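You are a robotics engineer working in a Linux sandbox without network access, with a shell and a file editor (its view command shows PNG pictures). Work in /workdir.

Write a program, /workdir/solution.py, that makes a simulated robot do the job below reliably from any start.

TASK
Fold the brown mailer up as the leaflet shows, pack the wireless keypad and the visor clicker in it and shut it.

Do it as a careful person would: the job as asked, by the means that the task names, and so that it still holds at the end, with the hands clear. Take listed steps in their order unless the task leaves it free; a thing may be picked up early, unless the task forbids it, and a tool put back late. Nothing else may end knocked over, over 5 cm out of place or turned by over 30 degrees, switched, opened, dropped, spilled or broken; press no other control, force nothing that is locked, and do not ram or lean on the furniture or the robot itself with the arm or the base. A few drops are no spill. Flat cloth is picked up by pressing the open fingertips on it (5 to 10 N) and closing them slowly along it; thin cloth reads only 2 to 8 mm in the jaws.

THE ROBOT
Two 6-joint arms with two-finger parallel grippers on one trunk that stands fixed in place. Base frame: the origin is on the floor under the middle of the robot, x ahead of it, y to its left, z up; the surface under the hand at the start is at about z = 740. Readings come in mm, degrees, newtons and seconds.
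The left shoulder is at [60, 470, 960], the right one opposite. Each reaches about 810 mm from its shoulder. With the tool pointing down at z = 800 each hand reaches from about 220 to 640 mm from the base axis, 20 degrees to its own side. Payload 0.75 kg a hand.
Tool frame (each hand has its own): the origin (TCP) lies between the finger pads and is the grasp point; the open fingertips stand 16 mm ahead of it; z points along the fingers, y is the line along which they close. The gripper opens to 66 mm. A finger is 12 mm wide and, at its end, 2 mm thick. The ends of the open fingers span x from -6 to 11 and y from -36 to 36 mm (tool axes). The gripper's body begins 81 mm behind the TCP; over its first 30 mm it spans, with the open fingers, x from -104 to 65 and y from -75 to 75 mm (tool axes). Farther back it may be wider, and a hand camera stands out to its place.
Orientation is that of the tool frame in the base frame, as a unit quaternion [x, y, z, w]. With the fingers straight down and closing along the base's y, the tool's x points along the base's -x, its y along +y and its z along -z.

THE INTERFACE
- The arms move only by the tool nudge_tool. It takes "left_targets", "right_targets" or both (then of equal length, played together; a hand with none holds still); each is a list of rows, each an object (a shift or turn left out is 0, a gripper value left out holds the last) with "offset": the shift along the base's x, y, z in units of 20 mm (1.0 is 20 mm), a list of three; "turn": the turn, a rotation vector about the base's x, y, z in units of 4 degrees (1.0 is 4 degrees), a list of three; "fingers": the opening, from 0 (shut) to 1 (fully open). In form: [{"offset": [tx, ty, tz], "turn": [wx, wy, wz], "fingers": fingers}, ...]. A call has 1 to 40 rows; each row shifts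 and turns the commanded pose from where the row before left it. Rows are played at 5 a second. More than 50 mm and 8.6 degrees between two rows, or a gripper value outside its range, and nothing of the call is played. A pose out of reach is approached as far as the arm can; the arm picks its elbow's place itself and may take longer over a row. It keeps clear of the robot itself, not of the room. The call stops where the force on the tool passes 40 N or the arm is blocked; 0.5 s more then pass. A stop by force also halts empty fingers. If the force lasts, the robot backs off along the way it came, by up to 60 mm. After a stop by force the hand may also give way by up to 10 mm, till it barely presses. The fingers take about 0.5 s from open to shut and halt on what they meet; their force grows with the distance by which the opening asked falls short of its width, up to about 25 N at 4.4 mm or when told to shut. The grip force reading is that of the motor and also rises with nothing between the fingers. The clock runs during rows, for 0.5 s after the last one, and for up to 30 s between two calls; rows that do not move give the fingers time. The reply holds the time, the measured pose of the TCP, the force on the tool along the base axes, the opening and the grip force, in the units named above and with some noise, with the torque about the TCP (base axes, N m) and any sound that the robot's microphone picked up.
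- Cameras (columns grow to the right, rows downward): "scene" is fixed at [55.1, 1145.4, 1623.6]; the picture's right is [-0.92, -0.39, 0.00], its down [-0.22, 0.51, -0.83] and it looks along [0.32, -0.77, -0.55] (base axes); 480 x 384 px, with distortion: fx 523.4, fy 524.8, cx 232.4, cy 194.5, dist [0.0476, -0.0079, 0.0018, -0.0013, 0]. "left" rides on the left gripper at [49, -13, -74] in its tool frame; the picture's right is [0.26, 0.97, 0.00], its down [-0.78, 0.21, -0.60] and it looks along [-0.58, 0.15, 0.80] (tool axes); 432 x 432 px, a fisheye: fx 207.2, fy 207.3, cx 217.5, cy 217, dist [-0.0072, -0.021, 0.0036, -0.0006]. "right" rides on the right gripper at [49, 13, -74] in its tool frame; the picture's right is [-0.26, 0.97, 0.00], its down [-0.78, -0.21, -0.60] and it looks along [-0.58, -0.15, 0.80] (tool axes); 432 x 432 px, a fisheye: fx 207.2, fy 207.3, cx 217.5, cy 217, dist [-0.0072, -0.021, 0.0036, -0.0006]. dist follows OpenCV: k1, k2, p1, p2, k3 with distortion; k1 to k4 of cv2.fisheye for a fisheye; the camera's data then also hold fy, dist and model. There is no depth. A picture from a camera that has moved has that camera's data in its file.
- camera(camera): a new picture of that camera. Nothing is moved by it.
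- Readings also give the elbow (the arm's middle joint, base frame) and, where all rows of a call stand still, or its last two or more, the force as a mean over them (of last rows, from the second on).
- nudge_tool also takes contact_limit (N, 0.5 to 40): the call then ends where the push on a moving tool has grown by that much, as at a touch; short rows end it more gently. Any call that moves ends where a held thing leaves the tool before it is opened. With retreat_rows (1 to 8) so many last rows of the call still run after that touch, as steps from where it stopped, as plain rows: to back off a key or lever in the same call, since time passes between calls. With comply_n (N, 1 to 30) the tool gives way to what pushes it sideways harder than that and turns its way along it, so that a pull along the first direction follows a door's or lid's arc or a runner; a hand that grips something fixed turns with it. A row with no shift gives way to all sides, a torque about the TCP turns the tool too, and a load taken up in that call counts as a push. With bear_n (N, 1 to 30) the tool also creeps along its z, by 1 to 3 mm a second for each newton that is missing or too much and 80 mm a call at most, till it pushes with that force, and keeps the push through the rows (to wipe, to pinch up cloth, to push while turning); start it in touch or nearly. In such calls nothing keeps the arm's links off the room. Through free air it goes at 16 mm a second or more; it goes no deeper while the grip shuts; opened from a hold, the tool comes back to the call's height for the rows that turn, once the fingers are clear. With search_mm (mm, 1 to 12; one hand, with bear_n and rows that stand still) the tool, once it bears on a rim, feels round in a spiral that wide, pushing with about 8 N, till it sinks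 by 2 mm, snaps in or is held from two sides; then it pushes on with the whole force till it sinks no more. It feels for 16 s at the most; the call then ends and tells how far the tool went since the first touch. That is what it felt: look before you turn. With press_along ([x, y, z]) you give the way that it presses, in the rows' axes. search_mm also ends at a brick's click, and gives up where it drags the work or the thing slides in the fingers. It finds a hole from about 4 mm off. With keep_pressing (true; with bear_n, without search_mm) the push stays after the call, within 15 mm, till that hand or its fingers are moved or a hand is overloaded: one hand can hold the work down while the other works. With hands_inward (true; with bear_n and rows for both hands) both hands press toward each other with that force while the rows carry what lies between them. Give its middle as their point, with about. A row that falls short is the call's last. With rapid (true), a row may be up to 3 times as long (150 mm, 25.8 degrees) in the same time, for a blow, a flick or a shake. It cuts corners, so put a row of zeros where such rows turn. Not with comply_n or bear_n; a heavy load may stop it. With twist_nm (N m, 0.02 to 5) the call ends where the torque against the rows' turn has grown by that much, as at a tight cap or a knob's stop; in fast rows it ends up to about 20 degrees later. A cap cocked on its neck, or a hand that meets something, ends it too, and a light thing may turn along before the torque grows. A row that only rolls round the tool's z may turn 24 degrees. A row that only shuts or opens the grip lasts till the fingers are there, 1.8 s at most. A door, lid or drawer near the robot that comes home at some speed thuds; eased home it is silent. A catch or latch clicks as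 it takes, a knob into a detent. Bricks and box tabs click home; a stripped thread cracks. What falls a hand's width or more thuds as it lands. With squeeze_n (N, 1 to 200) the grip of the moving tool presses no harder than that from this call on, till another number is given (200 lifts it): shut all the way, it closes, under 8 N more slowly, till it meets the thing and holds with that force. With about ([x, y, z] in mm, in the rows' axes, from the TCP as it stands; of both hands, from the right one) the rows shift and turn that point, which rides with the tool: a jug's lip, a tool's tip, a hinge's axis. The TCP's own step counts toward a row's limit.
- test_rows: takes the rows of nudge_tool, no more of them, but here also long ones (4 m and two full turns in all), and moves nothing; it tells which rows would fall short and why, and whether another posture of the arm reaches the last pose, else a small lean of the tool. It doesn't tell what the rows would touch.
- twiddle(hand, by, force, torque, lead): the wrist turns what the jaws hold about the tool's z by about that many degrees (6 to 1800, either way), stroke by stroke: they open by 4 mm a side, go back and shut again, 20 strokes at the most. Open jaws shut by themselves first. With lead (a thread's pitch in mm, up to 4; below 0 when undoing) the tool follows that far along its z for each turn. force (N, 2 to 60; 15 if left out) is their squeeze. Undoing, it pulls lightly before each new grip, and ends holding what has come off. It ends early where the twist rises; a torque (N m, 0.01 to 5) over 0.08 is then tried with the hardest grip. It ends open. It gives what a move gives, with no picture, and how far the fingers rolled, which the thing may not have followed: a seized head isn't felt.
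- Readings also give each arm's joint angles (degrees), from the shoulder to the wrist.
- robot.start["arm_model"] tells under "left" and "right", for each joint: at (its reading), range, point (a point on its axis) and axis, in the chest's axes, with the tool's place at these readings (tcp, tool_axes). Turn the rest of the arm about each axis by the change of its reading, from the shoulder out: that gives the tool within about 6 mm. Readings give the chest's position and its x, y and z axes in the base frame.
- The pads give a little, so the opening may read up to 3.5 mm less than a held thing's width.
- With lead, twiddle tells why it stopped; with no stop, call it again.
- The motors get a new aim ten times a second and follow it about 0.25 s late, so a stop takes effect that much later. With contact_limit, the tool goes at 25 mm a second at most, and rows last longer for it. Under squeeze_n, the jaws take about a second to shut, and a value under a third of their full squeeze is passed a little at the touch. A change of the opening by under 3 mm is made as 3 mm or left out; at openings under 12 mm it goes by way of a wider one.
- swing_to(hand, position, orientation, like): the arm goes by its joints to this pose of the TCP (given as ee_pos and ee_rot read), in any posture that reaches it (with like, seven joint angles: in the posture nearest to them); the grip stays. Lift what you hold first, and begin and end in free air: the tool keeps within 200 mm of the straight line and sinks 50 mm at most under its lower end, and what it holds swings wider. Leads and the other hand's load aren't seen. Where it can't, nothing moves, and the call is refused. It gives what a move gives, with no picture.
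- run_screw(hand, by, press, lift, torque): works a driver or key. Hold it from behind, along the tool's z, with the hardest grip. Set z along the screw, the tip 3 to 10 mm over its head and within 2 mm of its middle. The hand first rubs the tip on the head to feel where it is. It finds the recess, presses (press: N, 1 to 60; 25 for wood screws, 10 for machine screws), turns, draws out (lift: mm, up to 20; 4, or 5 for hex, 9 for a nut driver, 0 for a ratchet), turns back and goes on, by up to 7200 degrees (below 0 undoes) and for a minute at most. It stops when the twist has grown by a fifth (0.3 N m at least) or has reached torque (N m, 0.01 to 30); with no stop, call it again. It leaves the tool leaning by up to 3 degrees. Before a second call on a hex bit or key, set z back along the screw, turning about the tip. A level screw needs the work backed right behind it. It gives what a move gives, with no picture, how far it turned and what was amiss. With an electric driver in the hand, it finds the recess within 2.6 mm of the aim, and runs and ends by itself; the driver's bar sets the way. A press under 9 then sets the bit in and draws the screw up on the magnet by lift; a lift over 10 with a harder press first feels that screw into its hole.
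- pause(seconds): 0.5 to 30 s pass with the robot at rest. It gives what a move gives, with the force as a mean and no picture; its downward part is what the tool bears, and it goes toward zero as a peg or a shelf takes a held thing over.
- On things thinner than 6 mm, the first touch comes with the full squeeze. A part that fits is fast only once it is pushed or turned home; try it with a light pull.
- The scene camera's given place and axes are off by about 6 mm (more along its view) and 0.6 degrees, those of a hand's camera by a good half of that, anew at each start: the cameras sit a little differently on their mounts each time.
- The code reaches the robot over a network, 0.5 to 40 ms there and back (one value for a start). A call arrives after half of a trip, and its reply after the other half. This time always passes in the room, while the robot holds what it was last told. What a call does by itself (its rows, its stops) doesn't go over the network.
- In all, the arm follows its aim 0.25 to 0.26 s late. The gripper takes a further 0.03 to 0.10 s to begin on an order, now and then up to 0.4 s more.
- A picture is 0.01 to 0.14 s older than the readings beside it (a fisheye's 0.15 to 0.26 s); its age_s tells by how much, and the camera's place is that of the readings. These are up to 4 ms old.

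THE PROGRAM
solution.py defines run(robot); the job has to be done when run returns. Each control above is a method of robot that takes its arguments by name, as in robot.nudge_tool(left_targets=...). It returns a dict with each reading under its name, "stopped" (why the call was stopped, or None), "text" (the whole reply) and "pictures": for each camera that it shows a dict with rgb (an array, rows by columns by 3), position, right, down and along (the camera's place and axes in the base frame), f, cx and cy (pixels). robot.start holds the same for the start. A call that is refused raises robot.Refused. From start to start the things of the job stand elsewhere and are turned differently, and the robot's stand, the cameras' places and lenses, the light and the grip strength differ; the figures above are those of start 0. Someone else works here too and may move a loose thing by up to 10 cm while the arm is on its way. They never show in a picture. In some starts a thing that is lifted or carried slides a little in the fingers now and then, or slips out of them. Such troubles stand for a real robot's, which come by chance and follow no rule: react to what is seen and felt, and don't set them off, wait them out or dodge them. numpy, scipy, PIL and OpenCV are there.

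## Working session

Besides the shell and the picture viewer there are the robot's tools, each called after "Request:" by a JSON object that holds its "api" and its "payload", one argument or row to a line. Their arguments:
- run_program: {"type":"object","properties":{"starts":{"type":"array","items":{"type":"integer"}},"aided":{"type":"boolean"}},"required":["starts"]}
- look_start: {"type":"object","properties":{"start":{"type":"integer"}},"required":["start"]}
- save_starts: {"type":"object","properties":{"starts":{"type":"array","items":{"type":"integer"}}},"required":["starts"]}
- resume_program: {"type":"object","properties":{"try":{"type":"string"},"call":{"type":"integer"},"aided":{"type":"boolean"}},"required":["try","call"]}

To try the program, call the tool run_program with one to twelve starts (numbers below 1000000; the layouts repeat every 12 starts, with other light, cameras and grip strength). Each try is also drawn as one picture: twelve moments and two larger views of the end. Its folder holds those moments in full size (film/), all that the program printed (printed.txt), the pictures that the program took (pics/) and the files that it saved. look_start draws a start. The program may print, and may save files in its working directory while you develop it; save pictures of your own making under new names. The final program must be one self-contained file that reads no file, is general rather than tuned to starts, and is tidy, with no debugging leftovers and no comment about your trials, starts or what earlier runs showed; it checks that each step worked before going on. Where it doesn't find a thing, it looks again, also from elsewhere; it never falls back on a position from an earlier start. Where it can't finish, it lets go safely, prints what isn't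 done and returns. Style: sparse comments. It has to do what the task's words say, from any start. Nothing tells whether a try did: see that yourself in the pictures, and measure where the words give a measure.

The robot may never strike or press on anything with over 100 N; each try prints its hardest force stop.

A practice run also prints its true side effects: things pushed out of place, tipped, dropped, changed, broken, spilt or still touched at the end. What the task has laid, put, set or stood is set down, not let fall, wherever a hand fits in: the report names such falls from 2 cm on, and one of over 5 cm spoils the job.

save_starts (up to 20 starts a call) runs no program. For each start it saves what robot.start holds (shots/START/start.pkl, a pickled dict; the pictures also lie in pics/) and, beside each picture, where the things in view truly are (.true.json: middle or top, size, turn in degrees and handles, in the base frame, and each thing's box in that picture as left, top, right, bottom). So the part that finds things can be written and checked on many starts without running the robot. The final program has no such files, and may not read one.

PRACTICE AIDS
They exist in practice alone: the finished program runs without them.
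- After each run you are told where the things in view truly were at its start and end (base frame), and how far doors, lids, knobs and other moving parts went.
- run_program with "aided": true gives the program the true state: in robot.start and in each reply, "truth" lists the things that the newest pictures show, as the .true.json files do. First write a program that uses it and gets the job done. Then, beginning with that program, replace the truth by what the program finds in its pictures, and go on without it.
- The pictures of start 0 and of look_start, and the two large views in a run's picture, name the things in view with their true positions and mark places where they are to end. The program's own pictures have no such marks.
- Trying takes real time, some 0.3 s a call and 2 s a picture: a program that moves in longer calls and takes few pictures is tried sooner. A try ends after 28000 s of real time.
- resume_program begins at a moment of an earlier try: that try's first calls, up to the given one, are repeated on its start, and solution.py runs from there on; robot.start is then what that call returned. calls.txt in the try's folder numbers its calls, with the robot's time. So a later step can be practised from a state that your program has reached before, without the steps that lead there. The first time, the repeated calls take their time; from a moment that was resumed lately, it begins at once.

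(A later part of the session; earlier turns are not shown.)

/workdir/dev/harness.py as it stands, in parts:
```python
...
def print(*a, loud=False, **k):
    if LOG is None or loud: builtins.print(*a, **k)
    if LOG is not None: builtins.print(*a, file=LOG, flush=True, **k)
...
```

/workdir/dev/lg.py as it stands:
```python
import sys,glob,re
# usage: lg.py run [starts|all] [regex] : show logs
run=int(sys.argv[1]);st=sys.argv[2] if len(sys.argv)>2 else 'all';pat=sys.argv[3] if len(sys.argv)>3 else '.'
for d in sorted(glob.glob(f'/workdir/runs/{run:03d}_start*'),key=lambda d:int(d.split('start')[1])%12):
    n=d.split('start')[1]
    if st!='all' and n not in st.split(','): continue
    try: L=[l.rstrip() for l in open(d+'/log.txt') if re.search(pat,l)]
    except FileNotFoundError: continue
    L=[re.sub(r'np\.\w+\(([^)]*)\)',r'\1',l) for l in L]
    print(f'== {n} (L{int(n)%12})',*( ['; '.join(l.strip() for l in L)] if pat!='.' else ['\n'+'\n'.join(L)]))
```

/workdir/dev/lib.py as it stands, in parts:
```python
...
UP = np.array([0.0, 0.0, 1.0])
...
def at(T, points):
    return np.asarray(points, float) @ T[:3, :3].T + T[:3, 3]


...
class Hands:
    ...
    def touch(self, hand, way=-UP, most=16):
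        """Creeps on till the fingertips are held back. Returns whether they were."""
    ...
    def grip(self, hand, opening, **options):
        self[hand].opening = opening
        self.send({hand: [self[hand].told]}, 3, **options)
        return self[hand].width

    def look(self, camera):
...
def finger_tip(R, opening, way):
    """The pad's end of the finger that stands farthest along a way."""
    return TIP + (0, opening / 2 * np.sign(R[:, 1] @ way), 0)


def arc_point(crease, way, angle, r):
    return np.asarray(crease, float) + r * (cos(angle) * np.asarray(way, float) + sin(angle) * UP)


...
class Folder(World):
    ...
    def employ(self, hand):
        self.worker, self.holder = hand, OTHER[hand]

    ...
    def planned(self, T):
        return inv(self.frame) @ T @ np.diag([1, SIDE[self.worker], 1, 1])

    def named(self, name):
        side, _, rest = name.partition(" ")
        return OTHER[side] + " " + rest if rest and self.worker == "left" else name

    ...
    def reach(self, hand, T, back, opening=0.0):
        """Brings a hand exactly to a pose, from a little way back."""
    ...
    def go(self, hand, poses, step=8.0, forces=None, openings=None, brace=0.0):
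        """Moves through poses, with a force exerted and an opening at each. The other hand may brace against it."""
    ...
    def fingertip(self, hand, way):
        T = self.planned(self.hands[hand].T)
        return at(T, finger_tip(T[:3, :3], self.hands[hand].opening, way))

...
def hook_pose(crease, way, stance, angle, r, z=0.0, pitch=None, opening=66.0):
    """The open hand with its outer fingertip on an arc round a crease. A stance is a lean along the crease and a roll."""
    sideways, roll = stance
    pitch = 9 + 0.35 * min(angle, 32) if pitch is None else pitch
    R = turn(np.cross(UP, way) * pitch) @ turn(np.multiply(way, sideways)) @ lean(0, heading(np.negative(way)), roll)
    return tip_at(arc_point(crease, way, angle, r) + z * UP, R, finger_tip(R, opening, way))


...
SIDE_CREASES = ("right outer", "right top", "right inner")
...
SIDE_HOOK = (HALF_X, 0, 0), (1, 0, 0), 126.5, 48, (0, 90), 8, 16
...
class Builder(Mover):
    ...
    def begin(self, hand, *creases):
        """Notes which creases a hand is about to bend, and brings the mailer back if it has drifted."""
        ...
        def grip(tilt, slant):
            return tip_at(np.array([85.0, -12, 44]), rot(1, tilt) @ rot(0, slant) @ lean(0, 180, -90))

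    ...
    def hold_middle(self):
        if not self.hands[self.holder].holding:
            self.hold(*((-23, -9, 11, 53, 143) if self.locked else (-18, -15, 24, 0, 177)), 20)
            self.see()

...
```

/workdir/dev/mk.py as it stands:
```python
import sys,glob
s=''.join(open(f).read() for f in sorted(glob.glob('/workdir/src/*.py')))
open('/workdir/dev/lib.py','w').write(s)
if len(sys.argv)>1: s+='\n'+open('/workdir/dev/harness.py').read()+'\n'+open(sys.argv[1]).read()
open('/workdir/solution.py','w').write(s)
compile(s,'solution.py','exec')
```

```bash
cd /workdir; python3 dev/lg.py 74 102 | grep -n -A14 "MARK 5" | cut -c1-200; ls runs/074_start102/m | sort -n | tr '\n' ' '; grep -n "hook" runs/074_start102/forces.txt | sed -n 20,60p | cut -c1-220
```

```text
64:MARK 5 call 551 t 882 cpu 50
65-  hook z -0.2 in -1.5 up -5.1 6.0
66-[570] lift: Rinner=-1 Router=1 Rtop=-1 | saw Router=4 Rtop=-3 Rinner=-3 0.72
67-  hook z -0.2 in -1.4 up -2.4 6.0
68-[587] lift: Lfe=84 | saw Router=4 Rtop=-3 Rinner=-3 0.74
69-  hook z -0.2 in -1.6 up -3.2 6.0
70-[605] lift:  | saw Router=4 Rtop=-3 Rinner=-3 0.73
71-  hook z -0.3 in -1.5 up -5.0 6.0
72-[622] lift:  | saw Router=4 Rtop=-3 Rinner=-3 0.73
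73-Trying to roll the right side wall in: the right side wall does not lift
74-   ^ at 622 ['side_wall', 'raise_side']
75-[625] failed:  | r tip [225.7 -43.9 210.2] aim [225.5 -42.3 212. ] F [-2.5  5.6 -1. ] w 66.0
76-[631] recover: box=383,-29,-92 | saw Router=3 Rtop=-3 Rinner=-1 back=59 0.78
77-[639] recover:  | saw Router=3 Rtop=-3 Rinner=-2 back=60 0.85
78-[651] hold_middle: box=383,-31,-92 | saw  0.72
71.pkl 181.pkl 195.pkl 216.pkl 241.pkl 246.pkl 252.pkl 260.pkl 277.pkl 297.pkl 302.pkl 308.pkl 316.pkl 329.pkl 348.pkl 350.pkl 391.pkl 405.pkl 422.pkl 438.pkl 454.pkl 468.pkl 484.pkl 497.pkl 518.pkl 533.pkl 551.pkl 570.pkl 587.pkl 605.pkl 622.pkl 625.pkl 631.pkl 639.pkl 651.pkl 672.pkl 692.pkl 711.pkl 731.pkl 734.pkl 740.pkl 748.pkl 760.pkl 777.pkl 797.pkl 814.pkl 832.pkl 850.pkl 859.pkl 874.pkl 898.pkl 902.pkl 907.pkl 915.pkl 944.pkl 963.pkl 980.pkl 993.pkl 1008.pkl 1027.pkl 1043.pkl 1070.pkl 1085.pkl 1112.pkl 1116.pkl 1121.pkl 1130.pkl 1156.pkl 1178.pkl 1196.pkl 1208.pkl 1219.pkl 1220.pkl 1239.pkl 1252.pkl 1264.pkl 1265.pkl 1281.pkl 1288.pkl 1299.pkl 1318.pkl 1329.pkl 1339.pkl 1347.pkl 1358.pkl 1365.pkl 1398.pkl 1406.pkl 1414.pkl 1420.pkl 1437.pkl 441:565 899 nudge lr [365.5  -2.  754. ] F [-3.5  7.4 28.6] 30 w 0.0 | [ 376.3 -178.9  857.1] F [-0.1  0.4 -5.6] 6 w 66.0 hook>go>run>send>play
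442:566 903 nudge lr [365.6  -2.  754. ] F [ 1.9  0.8 30.1] 30 w 0.0 | [ 375.9 -229.6  881.3] F [-1.5 -0.3 -4.7] 5 w 66.0 hook>go>run>send>play
446:573 910 nudge r [365.5  -2.  754.1] F [ 0.4  0.2 27.5] 28 w 0.0 | [ 378.3 -225.6  768.6] F [-3.7 -2.1  2.4] 5 w 66.0 hook>reach>settle>send>play
447:574 911 nudge r [365.5  -2.  754.1] F [ 0.5  0.5 26.7] 27 w 0.0 | [ 378.5 -225.8  768.4] F [ 1.6  0.8 -2. ] 3 w 66.0 hook>reach>settle>send>play
454:581 917 nudge lr [365.6  -2.1 754. ] F [ 0.3  7.6 25.5] 27 w 0.0 | [ 376.8 -220.   761.8] F [ -5.3 -15.7   9.6] 19 w 66.0 hook>go>run>send>play
455:582 920 nudge lr [365.5  -2.2 754.1] F [-3.8  7.4 25.9] 27 w 0.0 | [ 375.6 -182.   857.9] F [-0.4 -0.8 -4.3] 4 w 66.0 hook>go>run>send>play
456:583 924 nudge lr [365.6  -2.1 754.1] F [-2.4  3.2 26.4] 27 w 0.0 | [ 377.3 -230.4  881.4] F [-0.3 -0.4 -4. ] 4 w 66.0 hook>go>run>send>play
460:590 932 nudge r [365.6  -2.2 754.1] F [-1.2  1.9 26.5] 27 w 0.0 | [ 376.3 -226.8  767. ] F [-3.7 -2.   2. ] 5 w 66.0 hook>reach>settle>send>play
461:591 932 nudge r [365.6  -2.2 754.1] F [-1.2  2.1 26.2] 26 w 0.0 | [ 378.1 -225.9  770.7] F [ 1.6  1.4 -3.8] 4 w 66.0 hook>reach>settle>send>play
462:592 934 nudge r [365.6  -2.2 754.1] F [-0.9  2.5 26.1] 26 w 0.0 | [ 378.5 -225.9  769.5] F [-3.4 -4.   1.8] 6 w 66.0 hook>reach>settle>send>play
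463:593 934 nudge r [365.6  -2.2 754.1] F [-0.8  2.5 26.2] 26 w 0.0 | [ 378.7 -225.8  769.4] F [-1.1 -2.1 -0.7] 2 w 66.0 hook>reach>settle>send>play
469:599 940 nudge lr [365.7  -2.2 754. ] F [-0.7  8.1 25.6] 27 w 0.0 | [ 378.9 -220.1  762.1] F [ -7.5 -18.1   9.4] 22 w 66.0 hook>go>run>send>play
470:600 943 nudge lr [365.7  -2.3 754. ] F [ 0.2  3.8 27.7] 28 w 0.0 | [ 376.8 -178.8  860. ] F [ 0.2 -1.3 -4.8] 5 w 66.0 hook>go>run>send>play
471:601 946 nudge lr [365.6  -2.3 754.1] F [-1.2  3.4 26.8] 27 w 0.0 | [ 378.1 -229.   881.6] F [-1.4 -0.5 -3.8] 4 w 66.0 hook>go>run>send>play
475:608 954 nudge r [365.6  -2.4 754.1] F [-0.9  2.5 27.7] 28 w 0.0 | [ 378.9 -226.6  768.5] F [ 0.8  0.5 -0.9] 1 w 66.0 hook>reach>settle>send>play
476:609 955 nudge r [365.6  -2.4 754.1] F [-0.9  3.1 26.4] 27 w 0.0 | [ 379.4 -224.6  769.3] F [ 0.6  0.6 -0.6] 1 w 66.0 hook>reach>settle>send>play
477:610 956 nudge r [365.6  -2.4 754.1] F [-1.1  2.3 25.9] 26 w 0.0 | [ 379.4 -224.6  769.3] F [ 1.7  1.2 -0.4] 2 w 66.0 hook>reach>settle>send>play
483:616 961 nudge lr [365.8  -2.3 754. ] F [-2.1  8.2 26.9] 28 w 0.0 | [ 377.6 -220.   761.8] F [ -7.  -18.2  10.8] 22 w 66.0 hook>go>run>send>play
484:617 964 nudge lr [365.7  -2.5 754. ] F [-2.8  7.5 28.1] 29 w 0.0 | [ 376.7 -178.1  858.1] F [-1.5 -0.7 -4.4] 5 w 66.0 hook>go>run>send>play
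485:618 968 nudge lr [365.7  -2.5 754.1] F [-2.3  3.6 26. ] 26 w 0.0 | [ 377.6 -229.5  881.6] F [-1.4  0.  -3.9] 4 w 66.0 hook>go>run>send>play
505:654 1012 nudge r [367.   -2.5 754.2] F [ 1.7 -2.1 26. ] 26 w 0.0 | [ 378.6 -229.   767.3] F [-0.3  1.4 -1. ] 2 w 66.0 hook>reach>settle>send>play
506:655 1013 nudge r [367.   -2.5 754.2] F [ 1.5 -1.9 25.9] 26 w 0.0 | [ 380.5 -228.2  770.6] F [-1.7  1.2 -3.7] 4 w 66.0 hook>reach>settle>send>play
507:656 1014 nudge r [367.   -2.5 754.2] F [ 1.2 -1.6 25.9] 26 w 0.0 | [ 381.4 -227.7  771.4] F [-3.1 -1.8  1.9] 4 w 66.0 hook>reach>settle>send>play
508:657 1015 nudge r [367.   -2.5 754.2] F [ 1.5 -1.6 25.4] 25 w 0.0 | [ 381.2 -228.   768.5] F [-5.6 -3.6  1.5] 7 w 66.0 hook>reach>settle>send>play
509:658 1016 nudge r [367.   -2.5 754.2] F [ 2.5 -2.2 25.2] 25 w 0.0 | [ 381.5 -226.6  769.8] F [ 1.4  2.5 -2.8] 4 w 66.0 hook>reach>settle>send>play
510:659 1017 nudge r [367.   -2.5 754.2] F [ 1.7 -1.3 25.2] 25 w 0.0 | [ 381.7 -226.7  770.1] F [0.8 0.  0.7] 1 w 66.0 hook>reach>settle>send>play
517:666 1023 nudge lr [367.2  -2.4 754.3] F [-2.   9.9 23.9] 26 w 0.0 | [ 381.1 -221.6  761.8] F [ -9.  -19.2  11. ] 24 w 66.0 hook>go>run>send>play
518:667 1026 nudge lr [367.2  -2.5 754.2] F [ 1.5  3.6 29.5] 30 w 0.0 | [ 380.2 -179.9  857.5] F [-0.8 -1.1 -4.3] 5 w 66.0 hook>go>run>send>play
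519:668 1029 nudge lr [367.1  -2.5 754.3] F [ 0.3  1.8 25.6] 26 w 0.0 | [ 381.8 -230.5  882. ] F [-0.9  0.1 -4.3] 4 w 66.0 hook>go>run>send>play
523:675 1037 nudge r [367.1  -2.5 754.3] F [ 0.1  1.5 24.6] 25 w 0.0 | [ 379.9 -228.   768. ] F [-2.8 -0.9 -0.5] 3 w 66.0 hook>reach>settle>send>play
524:676 1038 nudge r [367.1  -2.5 754.3] F [-0.1  1.6 24.9] 25 w 0.0 | [ 380.9 -228.3  768.5] F [-0.7 -0.9 -4.2] 4 w 66.0 hook>reach>settle>send>play
525:677 1039 nudge r [367.1  -2.5 754.3] F [ 0.7  1.8 25.4] 25 w 0.0 | [ 381.2 -227.4  770.7] F [ 1.9  0.4 -4.4] 5 w 66.0 hook>reach>settle>send>play
526:678 1040 nudge r [367.1  -2.5 754.3] F [-0.3  1.1 25.5] 26 w 0.0 | [ 380.9 -227.4  769. ] F [0.7 0.2 1.6] 2 w 66.0 hook>reach>settle>send>play
527:679 1040 nudge r [367.1  -2.5 754.3] F [-0.2  2.3 25.4] 26 w 0.0 | [ 380.3 -227.7  768.1] F [-1.7 -1.8 -0.9] 3 w 66.0 hook>reach>settle>send>play
534:686 1046 nudge lr [367.3  -2.4 754.2] F [-2.2  8.9 25.6] 27 w 0.0 | [ 378.1 -221.6  761.7] F [ -8.  -19.5  13.2] 25 w 66.0 hook>go>run>send>play
535:687 1049 nudge lr [367.4  -2.5 754.2] F [ 1.5  4.1 28.7] 29 w 0.0 | [ 378.6 -181.5  858.4] F [-0.8 -0.4 -4. ] 4 w 66.0 hook>go>run>send>play
536:688 1053 nudge lr [367.4  -2.6 754.2] F [-0.4  3.  29.1] 29 w 0.0 | [ 380.8 -231.6  880.5] F [-1.2 -0.7 -4.7] 5 w 66.0 hook>go>run>send>play
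540:695 1061 nudge r [367.4  -2.7 754.3] F [ 0.   2.1 28.7] 29 w 0.0 | [ 379.5 -227.5  767.5] F [-3.  -2.6  1.7] 4 w 66.0 hook>reach>settle>send>play
541:696 1062 nudge r [367.4  -2.7 754.3] F [-0.4  2.5 28.4] 29 w 0.0 | [ 380.5 -226.5  769.2] F [ 0.   0.  -3.2] 3 w 66.0 hook>reach>settle>send>play
542:697 1063 nudge r [367.4  -2.7 754.3] F [ 0.4  2.6 28.2] 28 w 0.0 | [ 381.6 -227.   769.5] F [-0.6 -0.7 -0.5] 1 w 66.0 hook>reach>settle>send>play
543:698 1063 nudge r [367.4  -2.7 754.3] F [-0.8  2.4 27.6] 28 w 0.0 | [ 381.7 -227.2  769.5] F [ 1.5  1.2 -0.5] 2 w 66.0 hook>reach>settle>send>play
```

```bash
cd /workdir; cat > dev/e16.py <<'E'
def jaw_hook(W, squeeze, top=22, drift=6, pace=6, wide=58, push=8, carry=None):
    H, hand, R = W.hands, W.worker, W.hands.robot
    crease, way, length, _, stance, *_ = SIDE_HOOK
    way = np.asarray(way, float); carry = 2 * squeeze if carry is None else carry
    def P(a, r, z, o): return hook_pose(crease, way, stance, a, r, z, opening=o)
    W.reach(hand, P(0, length + 4, 7, wide), 25 * UP, wide)
    down = 4 * UP * H.touch(hand, most=14)
    z = max(W.fingertip(hand, way)[2], -4)
    W.go(hand, [P(0, r, z, wide) for r in (length + 1, length - 1)], 2, [-down - 3 * way, -down - push * way])
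    r0 = (W.fingertip(hand, way) - crease) @ way; w0 = H[hand].width
    w1 = H.grip(hand, 0.0, squeeze_n=squeeze)
    def tip():
        T = W.planned(H[hand].T); return at(T, finger_tip(T[:3, :3], H[hand].width, way)) - crease
    r = tip() @ way; f1 = R.last[hand + '_finger_force']
    angles = np.r_[np.degrees(np.array([0, 1.5, 3]) / length), np.linspace(350 / length, top, 5)]
    opens = w1 - 2 * drift * np.linspace(0, 1, len(angles))
    W.go(hand, [P(a, r, z, o) for a, o in zip(angles, opens)], pace, [arc_point(0, way, a, -carry) + arc_point(0, way, a + 90, a / 18) for a in angles])
    w2 = H[hand].width; p = tip(); f2 = R.last[hand + '_finger_force']
    H.look('scene'); A = R.angles()
    print(f'sq {squeeze} drift {drift} pace {pace} push {push}: z {z:.1f} in {r0 - length:.1f} {r - length:.1f} w {w0} {w1} {w2} (plan {opens[-1]:.1f}) f {f1} {f2} up {np.hypot(p @ way, p[2] - z) - length:.1f} ->', *[round(A[W.named(n)]) for n in SIDE_CREASES], loud=True)
    H.grip(hand, 66.0, squeeze_n=200)
    W.go(hand, [P(top, length + 12, z, 66), P(12, length + 12, z, 66)])
    H.look('scene'); A = R.angles()
    if A[W.named('right outer')] > 1.5: print('   rest', *[round(A[W.named(n)]) for n in SIDE_CREASES], loud=True)
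def run(robot):
    R,H,W=begin(robot,'/workdir/runs/074_start102/m/551.pkl')
    W.employ('right'); W.hold_middle()
    for sq in (4, 3, 6, 2, 8):
        for drift, pace in ((6, 6), (0, 6), (6, 16)):
            jaw_hook(W, sq, drift=drift, pace=pace)
E
python3 dev/mk.py dev/e16.py; ls runs/074_start102; sed -n 548,553p runs/074_start102/calls.txt | cut -c1-150
```

```text
calls.txt
film
film.png
forces.txt
log.txt
m
pics
printed.txt
sees.pkl
solution.py
548 881.9 s nudge_tool
549 882.0 s camera
550 882.0 s camera
551 882.0 s camera
552 885.0 s nudge_tool
553 886.6 s nudge_tool
```

Request:
{"api": "resume_program", "payload": {
  "try": "074_start102",
  "call": 551,
  "aided": true
}}

```text
start 102: the program ran to its end; ended at 1265 s after 281 calls; force stops 0; side effects: wj mailer is still touched; picture: runs/075_start102/film.png
truly, at the start (base frame, mm): brown mailer middle [331.0, 96.0, 741.0], turned -111.0 degrees; wireless keypad middle [470.0, -185.0, 749.0], turned 13.0 degrees; brown mailer inside top [334.0, 94.0, 743.0], turned -111.0 degrees; visor clicker middle [436.0, 369.0, 748.0], turned 82.0 degrees; brown mailer right back ear middle [371.0, -38.0, 741.0], turned to 0.0 degrees (shut 90.0, open 0.0); brown mailer right outer wall middle [288.0, -15.0, 741.0], turned to -0.0 degrees (shut 90.0, open 0.0); brown mailer right wall top middle [275.0, -47.0, 741.0], turned to 0.0 degrees (shut 90.0, open 0.0); brown mailer right inner wall middle [263.0, -78.0, 741.0], turned to 0.0 degrees (shut 90.0, open 0.0); brown mailer right lid wing middle [456.0, -60.0, 741.0], turned to 0.0 degrees (shut 90.0, open 0.0); brown mailer back wall middle [412.0, 64.0, 741.0], turned to -0.0 degrees (shut 90.0, open 0.0); brown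 mailer right front ear middle [211.0, 24.0, 741.0], turned to -0.0 degrees (shut 90.0, open 0.0); brown mailer lid middle [492.0, 33.0, 741.0], turned to -0.0 degrees (shut 90.0, open 0.0); brown mailer front wall middle [250.0, 127.0, 741.0], turned to 0.0 degrees (shut 90.0, open 0.0); brown mailer tuck flap middle [568.0, 4.0, 741.0], turned to -0.0 degrees (shut 90.0, open 0.0); brown mailer left outer wall middle [374.0, 207.0, 741.0], turned to -0.0 degrees (shut 90.0, open 0.0); brown mailer left back ear middle [450.0, 167.0, 741.0], turned to 0.0 degrees (shut 90.0, open 0.0)
truly, at the end (base frame, mm): brown mailer middle [373.0, -36.0, 741.0], turned -98.0 degrees; wireless keypad middle [543.0, -245.0, 749.0], turned -1.0 degrees; brown mailer inside top [377.0, -36.0, 743.0], turned -98.0 degrees; visor clicker middle [436.0, 369.0, 748.0], turned 82.0 degrees; brown mailer right inner wall middle [349.0, -208.0, 780.0], turned to 17.2 degrees (shut 90.0, open 0.0); brown mailer front wall middle [315.0, -28.0, 772.0], turned to 86.4 degrees (shut 90.0, open 0.0); brown mailer right wall top middle [352.0, -185.0, 756.0], turned to 18.0 degrees (shut 90.0, open 0.0); brown mailer left front ear middle [352.0, 55.0, 772.0], turned to 84.2 degrees (shut 90.0, open 0.0); brown mailer right outer wall middle [357.0, -153.0, 748.0], turned to 12.0 degrees (shut 90.0, open 0.0); brown mailer left back ear middle [435.0, 44.0, 779.0], turned to 83.8 degrees (shut 90.0, open 0.0); brown mailer back wall middle [445.0, -46.0, 768.0], turned to 59.2 degrees (shut 90.0, open 0.0); brown mailer left outer wall middle [390.0, 82.0, 742.0], turned to 0.4 degrees (shut 90.0, open 0.0); brown mailer right back ear middle [411.0, -130.0, 779.0], turned to 82.9 degrees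 (shut 90.0, open 0.0); brown mailer right front ear middle [328.0, -116.0, 772.0], turned to 88.1 degrees (shut 90.0, open 0.0); brown mailer left wall top middle [394.0, 116.0, 742.0], turned to 0.3 degrees (shut 90.0, open 0.0); brown mailer right lid wing middle [475.0, -151.0, 841.0], turned to -0.7 degrees (shut 90.0, open 0.0)
truly, parts that move: brown mailer right back ear turns from 90 (shut) to 0 (open) degrees: 0 at the start, 0 to 140.9 on the way, 82.9 at the end; brown mailer right outer wall turns from 90 (shut) to 0 (open) degrees: -0 at the start, -0.7 to 30.6 on the way, 12 at the end; brown mailer right wall top turns from 90 (shut) to 0 (open) degrees: 0 at the start, -0.1 to 38.2 on the way, 18 at the end; brown mailer right inner wall turns from 90 (shut) to 0 (open) degrees: 0 at the start, -0.1 to 38.9 on the way, 17.2 at the end; brown mailer right lid wing turns from 90 (shut) to 0 (open) degrees: 0 at the start, -1.5 to 0 on the way, -0.7 at the end; brown mailer back wall turns from 90 (shut) to 0 (open) degrees: -0 at the start, -0 to 123.6 on the way, 59.2 at the end; brown mailer right front ear turns from 90 (shut) to 0 (open) degrees: -0 at the start, -72.2 to 149 on the way, 88.1 at the end; brown mailer lid turns from 90 (shut) to 0 (open) degrees: -0 at the start, -11.5 to -0 on the way, -0.5 at the end
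sq 4 drift 6 pace 6 push 8: z -0.0 in -2.2 -2.1 w 59.1 59.7 35.1 (plan 47.7) f 4.0 0.1 up -12.4 -> 0 0 0
sq 4 drift 0 pace 6 push 8: z -0.3 in -2.1 -1.8 w 59.1 57.9 45.3 (plan 57.9) f 3.9 1.8 up -8.8 -> 3 23 18
sq 4 drift 6 pace 16 push 8: z -0.1 in -3.6 -3.5 w 58.8 55.2 37.5 (plan 43.2) f 3.6 1.1 up -9.3 -> 11 18 12
sq 3 drift 6 pace 6 push 8: z -0.3 in -4.3 -3.9 w 58.8 59.4 33.3 (plan 47.4) f 3.1 1.7 up -12.5 -> 12 19 14
sq 3 drift 0 pace 6 push 8: z -0.1 in -5.2 -5.4 w 58.2 56.7 24.9 (plan 56.7) f 3.2 0.9 up -19.7 -> 15 22 16
sq 3 drift 6 pace 16 push 8: z -0.3 in -6.0 -5.9 w 58.5 54.6 35.7 (plan 42.6) f 3.2 0.2 up -13.3 -> 14 18 12
sq 6 drift 6 pace 6 push 8: z -0.0 in -5.5 -6.3 w 58.2 50.1 25.2 (plan 38.1) f 4.3 0.4 up -18.0 -> 14 20 14
sq 6 drift 0 pace 6 push 8: z -0.1 in -6.0 -6.8 w 58.2 50.4 23.4 (plan 50.4) f 4.2 1.3 up -24.0 -> 14 24 17
sq 6 drift 6 pace 16 push 8: z -0.3 in -6.9 -12.4 w 57.9 40.8 17.1 (plan 28.8) f 4.8 0.5 up -24.1 -> 15 21 13
   rest 2 10 6
sq 2 drift 6 pace 6 push 8: z -0.3 in -6.5 -13.6 w 58.2 41.4 10.8 (plan 29.4) f 3.0 0.5 up -23.3 -> 15 22 14
   rest 2 10 6
sq 2 drift 0 pace 6 push 8: z -0.3 in -5.1 -11.0 w 58.5 47.7 18.3 (plan 47.7) f 1.8 1.1 up -26.3 -> 16 23 14
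   rest 3 10 6
sq 2 drift 6 pace 16 push 8: z -0.2 in -6.3 -13.2 w 58.2 42.6 20.1 (plan 30.6) f 1.9 0.1 up -19.6 -> 15 20 12
   rest 3 10 6
sq 8 drift 6 pace 6 push 8: z -0.2 in -8.7 -24.7 w 57.9 28.5 3.6 (plan 16.5) f 5.7 8.8 up -46.8 -> 21 20 26
   rest 7 16 17
sq 8 drift 0 pace 6 push 8: z -0.2 in -7.9 -33.0 w 57.6 20.7 3.0 (plan 20.7) f 4.3 9.1 up -53.8 -> 31 19 22
   rest 12 16 17
sq 8 drift 6 pace 16 push 8: z -0.1 in -7.5 -33.7 w 57.6 22.5 3.9 (plan 10.5) f 4.8 8.6 up -51.1 -> 26 20 23
   rest 12 18 17
```

```bash
cd /workdir; for d in runs/06[6]_* runs/07[24]_*; do grep -h "ODD" $d/log.txt | sed 's/^ *\[\([0-9]*\)\].*ODD/\1/' | while read n rest; do s=$(grep "^$n " $d/forces.txt | awk '{print $NF}'); case "$s" in *carry*|*pick*|*put_in*|*put_down*|*travel*) echo "$d $n ${rest:0:90} $s";; esac; done; done | head -40; grep -h "not in the box\|cannot be picked\|not to be seen" runs/06[6]_*/log.txt runs/07[24]_*/log.txt | sort | uniq -c; sed -n 1,60p src/a_geom.py
```

```text
runs/066_start78 654 heard: thud look_from>travel>run>send>play
runs/074_start107 15 head pan, tilt: [-4.2, 55.9] survey>travel>run>send>play
runs/074_start107 16 head pan, tilt: [-4.2, 55.9] survey>travel>run>send>play
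runs/074_start107 19 head pan, tilt: [-4.2, 55.9] survey>travel>run>send>play
runs/074_start107 22 head pan, tilt: [-4.2, 55.9] survey>travel>run>send>play
runs/074_start107 25 head pan, tilt: [-4.2, 55.9] survey>travel>run>send>play
runs/074_start107 28 head pan, tilt: [-4.2, 55.9] survey>travel>run>send>play
runs/074_start107 31 head pan, tilt: [-4.2, 55.9] survey>travel>run>send>play
runs/074_start107 34 head pan, tilt: [-4.2, 55.9] survey>travel>run>send>play
runs/074_start107 37 head pan, tilt: [-4.2, 55.9] survey>travel>run>send>play
runs/074_start107 40 head pan, tilt: [-4.2, 55.9] survey>travel>run>send>play
runs/074_start107 43 head pan, tilt: [-4.2, 55.9] survey>travel>run>send>play
runs/074_start107 44 head pan, tilt: [-4.2, 55.9] survey>travel>run>send>play
runs/074_start107 45 head pan, tilt: [-4.2, 55.9] survey>travel>run>send>play
runs/074_start107 48 head pan, tilt: [-4.2, 55.9] survey>travel>run>send>play
runs/074_start107 51 head pan, tilt: [-4.2, 55.9] survey>travel>run>send>play
runs/074_start107 54 head pan, tilt: [-4.2, 55.9] survey>travel>run>send>play
runs/074_start107 57 head pan, tilt: [-4.2, 55.9] survey>travel>run>send>play
runs/074_start107 60 head pan, tilt: [-4.2, 55.9] survey>travel>run>send>play
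runs/074_start107 63 head pan, tilt: [-4.2, 55.9] survey>travel>run>send>play
runs/074_start107 66 head pan, tilt: [-4.2, 55.9] survey>travel>run>send>play
runs/074_start107 69 head pan, tilt: [-4.2, 55.9] survey>travel>run>send>play
runs/074_start107 72 head pan, tilt: [-4.2, 55.9] survey>travel>run>send>play
runs/074_start107 78 head pan, tilt: [-4.2, 55.9] set_aside>pick>grip>send>play
runs/074_start107 79 head pan, tilt: [-4.2, 55.9] pick>travel>run>send>play
runs/074_start107 80 head pan, tilt: [-4.2, 55.9] set_aside>pick>settle>send>play
runs/074_start107 81 head pan, tilt: [-4.2, 55.9] set_aside>pick>settle>send>play
runs/074_start107 84 head pan, tilt: [-4.2, 55.9] set_aside>pick>settle>send>play
runs/074_start107 85 head pan, tilt: [-4.2, 55.9] set_aside>pick>settle>send>play
runs/074_start107 87 head pan, tilt: [-4.2, 55.9] set_aside>pick>settle>send>play
runs/074_start107 88 head pan, tilt: [-4.2, 55.9] set_aside>pick>grip>send>play
runs/074_start107 91 head pan, tilt: [-4.2, 55.9] carry>travel>run>send>play
runs/074_start107 92 head pan, tilt: [-4.2, 55.9] put_down>carry>grip>send>play
runs/074_start107 99 head pan, tilt: [-4.2, 55.9] put_down>release>press>send>play
runs/074_start107 100 head pan, tilt: [-4.2, 55.9] put_down>release>grip>send>play
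runs/074_start107 102 head pan, tilt: [-4.2, 55.9] look_from>travel>run>send>play
runs/074_start107 109 head pan, tilt: [-4.2, 55.9] reach>travel>run>send>play
runs/074_start107 120 head pan, tilt: [-4.2, 55.9] reach>travel>run>send>play
runs/074_start107 137 head pan, tilt: [-4.2, 55.9] look_from>travel>run>send>play
runs/074_start107 139 head pan, tilt: [-4.2, 55.9] look_from>travel>run>send>play
      1 Trying to pack the clicker: the clicker is not in the box
      6 Trying to pack the clicker: the clicker is not to be seen
      1 Trying to pack the keypad: the keypad is not in the box
      6 Trying to pack the keypad: the keypad is not to be seen
import re
from collections import Counter
from itertools import product

import cv2
import numpy as np
from numpy.linalg import inv, norm
from scipy.ndimage import gaussian_filter, map_coordinates
from scipy.optimize import least_squares, minimize
from scipy.spatial import ConvexHull
from scipy.spatial.transform import Rotation

TABLE = 740.0
HANDS = ("left", "right")
SIDE = {"left": -1, "right": 1}
OTHER = {"left": "right", "right": "left"}
UP = np.array([0.0, 0.0, 1.0])


class Trouble(Exception):
    """A step that could not be done."""


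# ---------------------------------------------------------------- geometry

def pose(p=(0, 0, 0), R=np.eye(3)):
    T = np.eye(4)
    T[:3, :3], T[:3, 3] = R, p
    return T


def unit(v):
    v = np.asarray(v, float)
    return v / (norm(v, axis=-1, keepdims=True) + 1e-12)


def sin(deg):
    return np.sin(np.radians(deg))


def cos(deg):
    return np.cos(np.radians(deg))


def heading(v):
    return np.degrees(np.arctan2(v[1], v[0]))


def wrap(deg):
    return (deg + 180) % 360 - 180


def rot(axis, deg):
    R, i, j = np.eye(3), (axis + 1) % 3, (axis + 2) % 3
    R[i, i] = R[j, j] = cos(deg)
    R[j, i], R[i, j] = sin(deg), -sin(deg)
    return R


def turn(vector):
```

```bash
cd /workdir; grep -l "is not in the box" runs/06[6]_*/log.txt runs/07[24]_*/log.txt; for f in $(grep -l "is not in the box" runs/06[6]_*/log.txt runs/07[24]_*/log.txt); do grep -B12 -A12 "is not in the box" $f | cut -c1-170; echo; done; for d in runs/06[6]_* runs/07[24]_*; do grep -h "^item\|packed" $d/log.txt | awk '/packed/{printf "%s(%.0f,%.0f) ", substr($2,1,1),$3,$4}'; echo " $d"; done
```

```text
runs/072_start86/log.txt
runs/072_start89/log.txt
  packed clicker -26.428967324350364 -22.89596410438247
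MARK 9 call 1161 t 1768 cpu 80
item keypad [ 420.9 -345.7   29.6] 0.96
  [1176] ODD stopped in row 4 (right hand): the held thing left the tool; the commanded pose is now the measured one
[1184] see_inside:  | saw  0.62  
item keypad [324.3  -6.  149.9] 0.33
[1189] see_inside:  | saw  0.62  
item keypad [348.2  33.5 -91.4] 0.32
[1194] see_inside:  | saw  0.64  
item keypad [ 340.6 -102.    93.9] 0.32
[1199] see_inside:  | saw  0.64  
item keypad [340.3 -57.8  99.8] 0.28
Trying to pack the keypad: the keypad is not in the box
   ^ at 1200 ['pack']
[1203] failed:  | r tip [-17.7 -10.4 121.3] aim [-18.6  -9.9 120. ] F [ 9.4 -5.3 -1.1] w 65.7
[1209] recover:  | saw  0.62  
[1219] recover:  | saw  0.67  
[1223] see_inside:  | saw  0.66  
item keypad [ 350.3  -63.2 -180.1] 0.37
[1228] see_inside:  | saw  0.64  
item keypad [347.7  33.  -92.7] 0.31
[1233] see_inside:  | saw  0.63  
item keypad [ 340.  -102.7   93.9] 0.33
[1238] see_inside:  | saw  0.65  
item keypad [339.8 -57.6 100. ] 0.27

[770] move_to: box=342,-5,-90 front=90 Rinner=87 Rtop=92 | saw  0.72 OFF lid=6/-0 
MARK 8 call 770 t 1257 cpu 54
item clicker [ 454.   426.3 -152.3] 0.96
  [783] ODD stopped in row 4 (left hand): the held thing left the tool; the commanded pose is now the measured one
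[791] see_inside:  | saw  0.59 OFF lid=6/-0 
item clicker [270.9 -94.6  -5.2] 0.44
[796] see_inside:  | saw  0.58  
item clicker [274.4 -52.8  69.6] 0.44
[801] see_inside:  | saw  0.55 OFF lid=5/-0 
item clicker [425.4  66.1  67. ] 0.44
[806] see_inside:  | saw  0.61  
item clicker [402.7 -98.6 282.4] 0.47
Trying to pack the clicker: the clicker is not in the box
   ^ at 807 ['pack']
[810] failed:  | l tip [ 52.2  -8.6 120.8] aim [ 54.5  -9.9 120. ] F [-7.3  3.1 -1.6] w 65.8
[816] recover:  | saw  0.62  
[825] recover:  | saw  0.78 OFF lid=5/-0 
[829] see_inside:  | saw  0.78 OFF lid=6/-0 
item clicker [422.1  55.5 301.4] 0.55
[834] see_inside:  | saw  0.58 OFF lid=6/-0 
item clicker [245.3 -62.2 -67.3] 0.43
[839] see_inside:  | saw  0.56 OFF lid=5/-0 
item clicker [424.1  59.8  77. ] 0.43
[844] see_inside:  | saw  0.59 OFF lid=5/-0 
item clicker [233.4 -81.  216.9] 0.48

c(-34,10) c(-7,-25) k(10,28)  runs/066_start72
c(-31,12) c(-31,-22) k(7,26)  runs/066_start73
c(-32,12) c(-5,-22) k(3,26)  runs/066_start74
 runs/066_start75
c(-33,10) c(-35,-29) k(7,26)  runs/066_start76
c(-32,10) c(-33,-24) k(8,26)  runs/066_start77
 runs/066_start78
 runs/066_start79
c(-28,10) c(-28,-28)  runs/066_start80
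c(-33,10) c(-30,-25) k(4,27)  runs/066_start81
 runs/066_start82
c(-33,10) c(-7,-29) k(5,25)  runs/066_start83
c(-33,11) c(-34,-28) k(5,28)  runs/072_start84
c(-27,11) c(-28,-19) k(7,29)  runs/072_start85
c(-28,14) c(-26,-23) k(4,26)  runs/072_start86
 runs/072_start87
c(-29,12) c(-29,-22) k(6,27)  runs/072_start88
c(-30,9) c(-31,-25) k(5,28)  runs/072_start89
c(-29,8) c(-31,-30) k(7,26)  runs/072_start90
 runs/072_start91
c(-29,12) c(-30,-29) k(7,26)  runs/072_start92
 runs/072_start93
c(-32,12) c(-32,-27) k(6,26)  runs/072_start94
c(-30,8) c(-31,-23) k(7,28)  runs/072_start95
c(-29,10) c(-32,-26) k(7,27)  runs/074_start100
c(-28,12) c(-27,-20) k(9,28)  runs/074_start101
c(-30,10) c(-31,-28) k(5,23) k(4,29)  runs/074_start102
 runs/074_start103
c(-30,12) c(-32,-29) k(5,27)  runs/074_start104
 runs/074_start105
c(-26,12) c(-28,-20) k(6,26)  runs/074_start106
c(-32,14) c(-30,-23) k(9,25) k(7,31)  runs/074_start107
c(-30,10) c(-31,-30) k(8,27)  runs/074_start96
c(-32,11) c(-32,-23) k(6,25) k(6,29)  runs/074_start97
c(-30,12) c(-32,-24) k(4,28)  runs/074_start98
c(-30,10) c(-30,-26) k(7,25)  runs/074_start99
```

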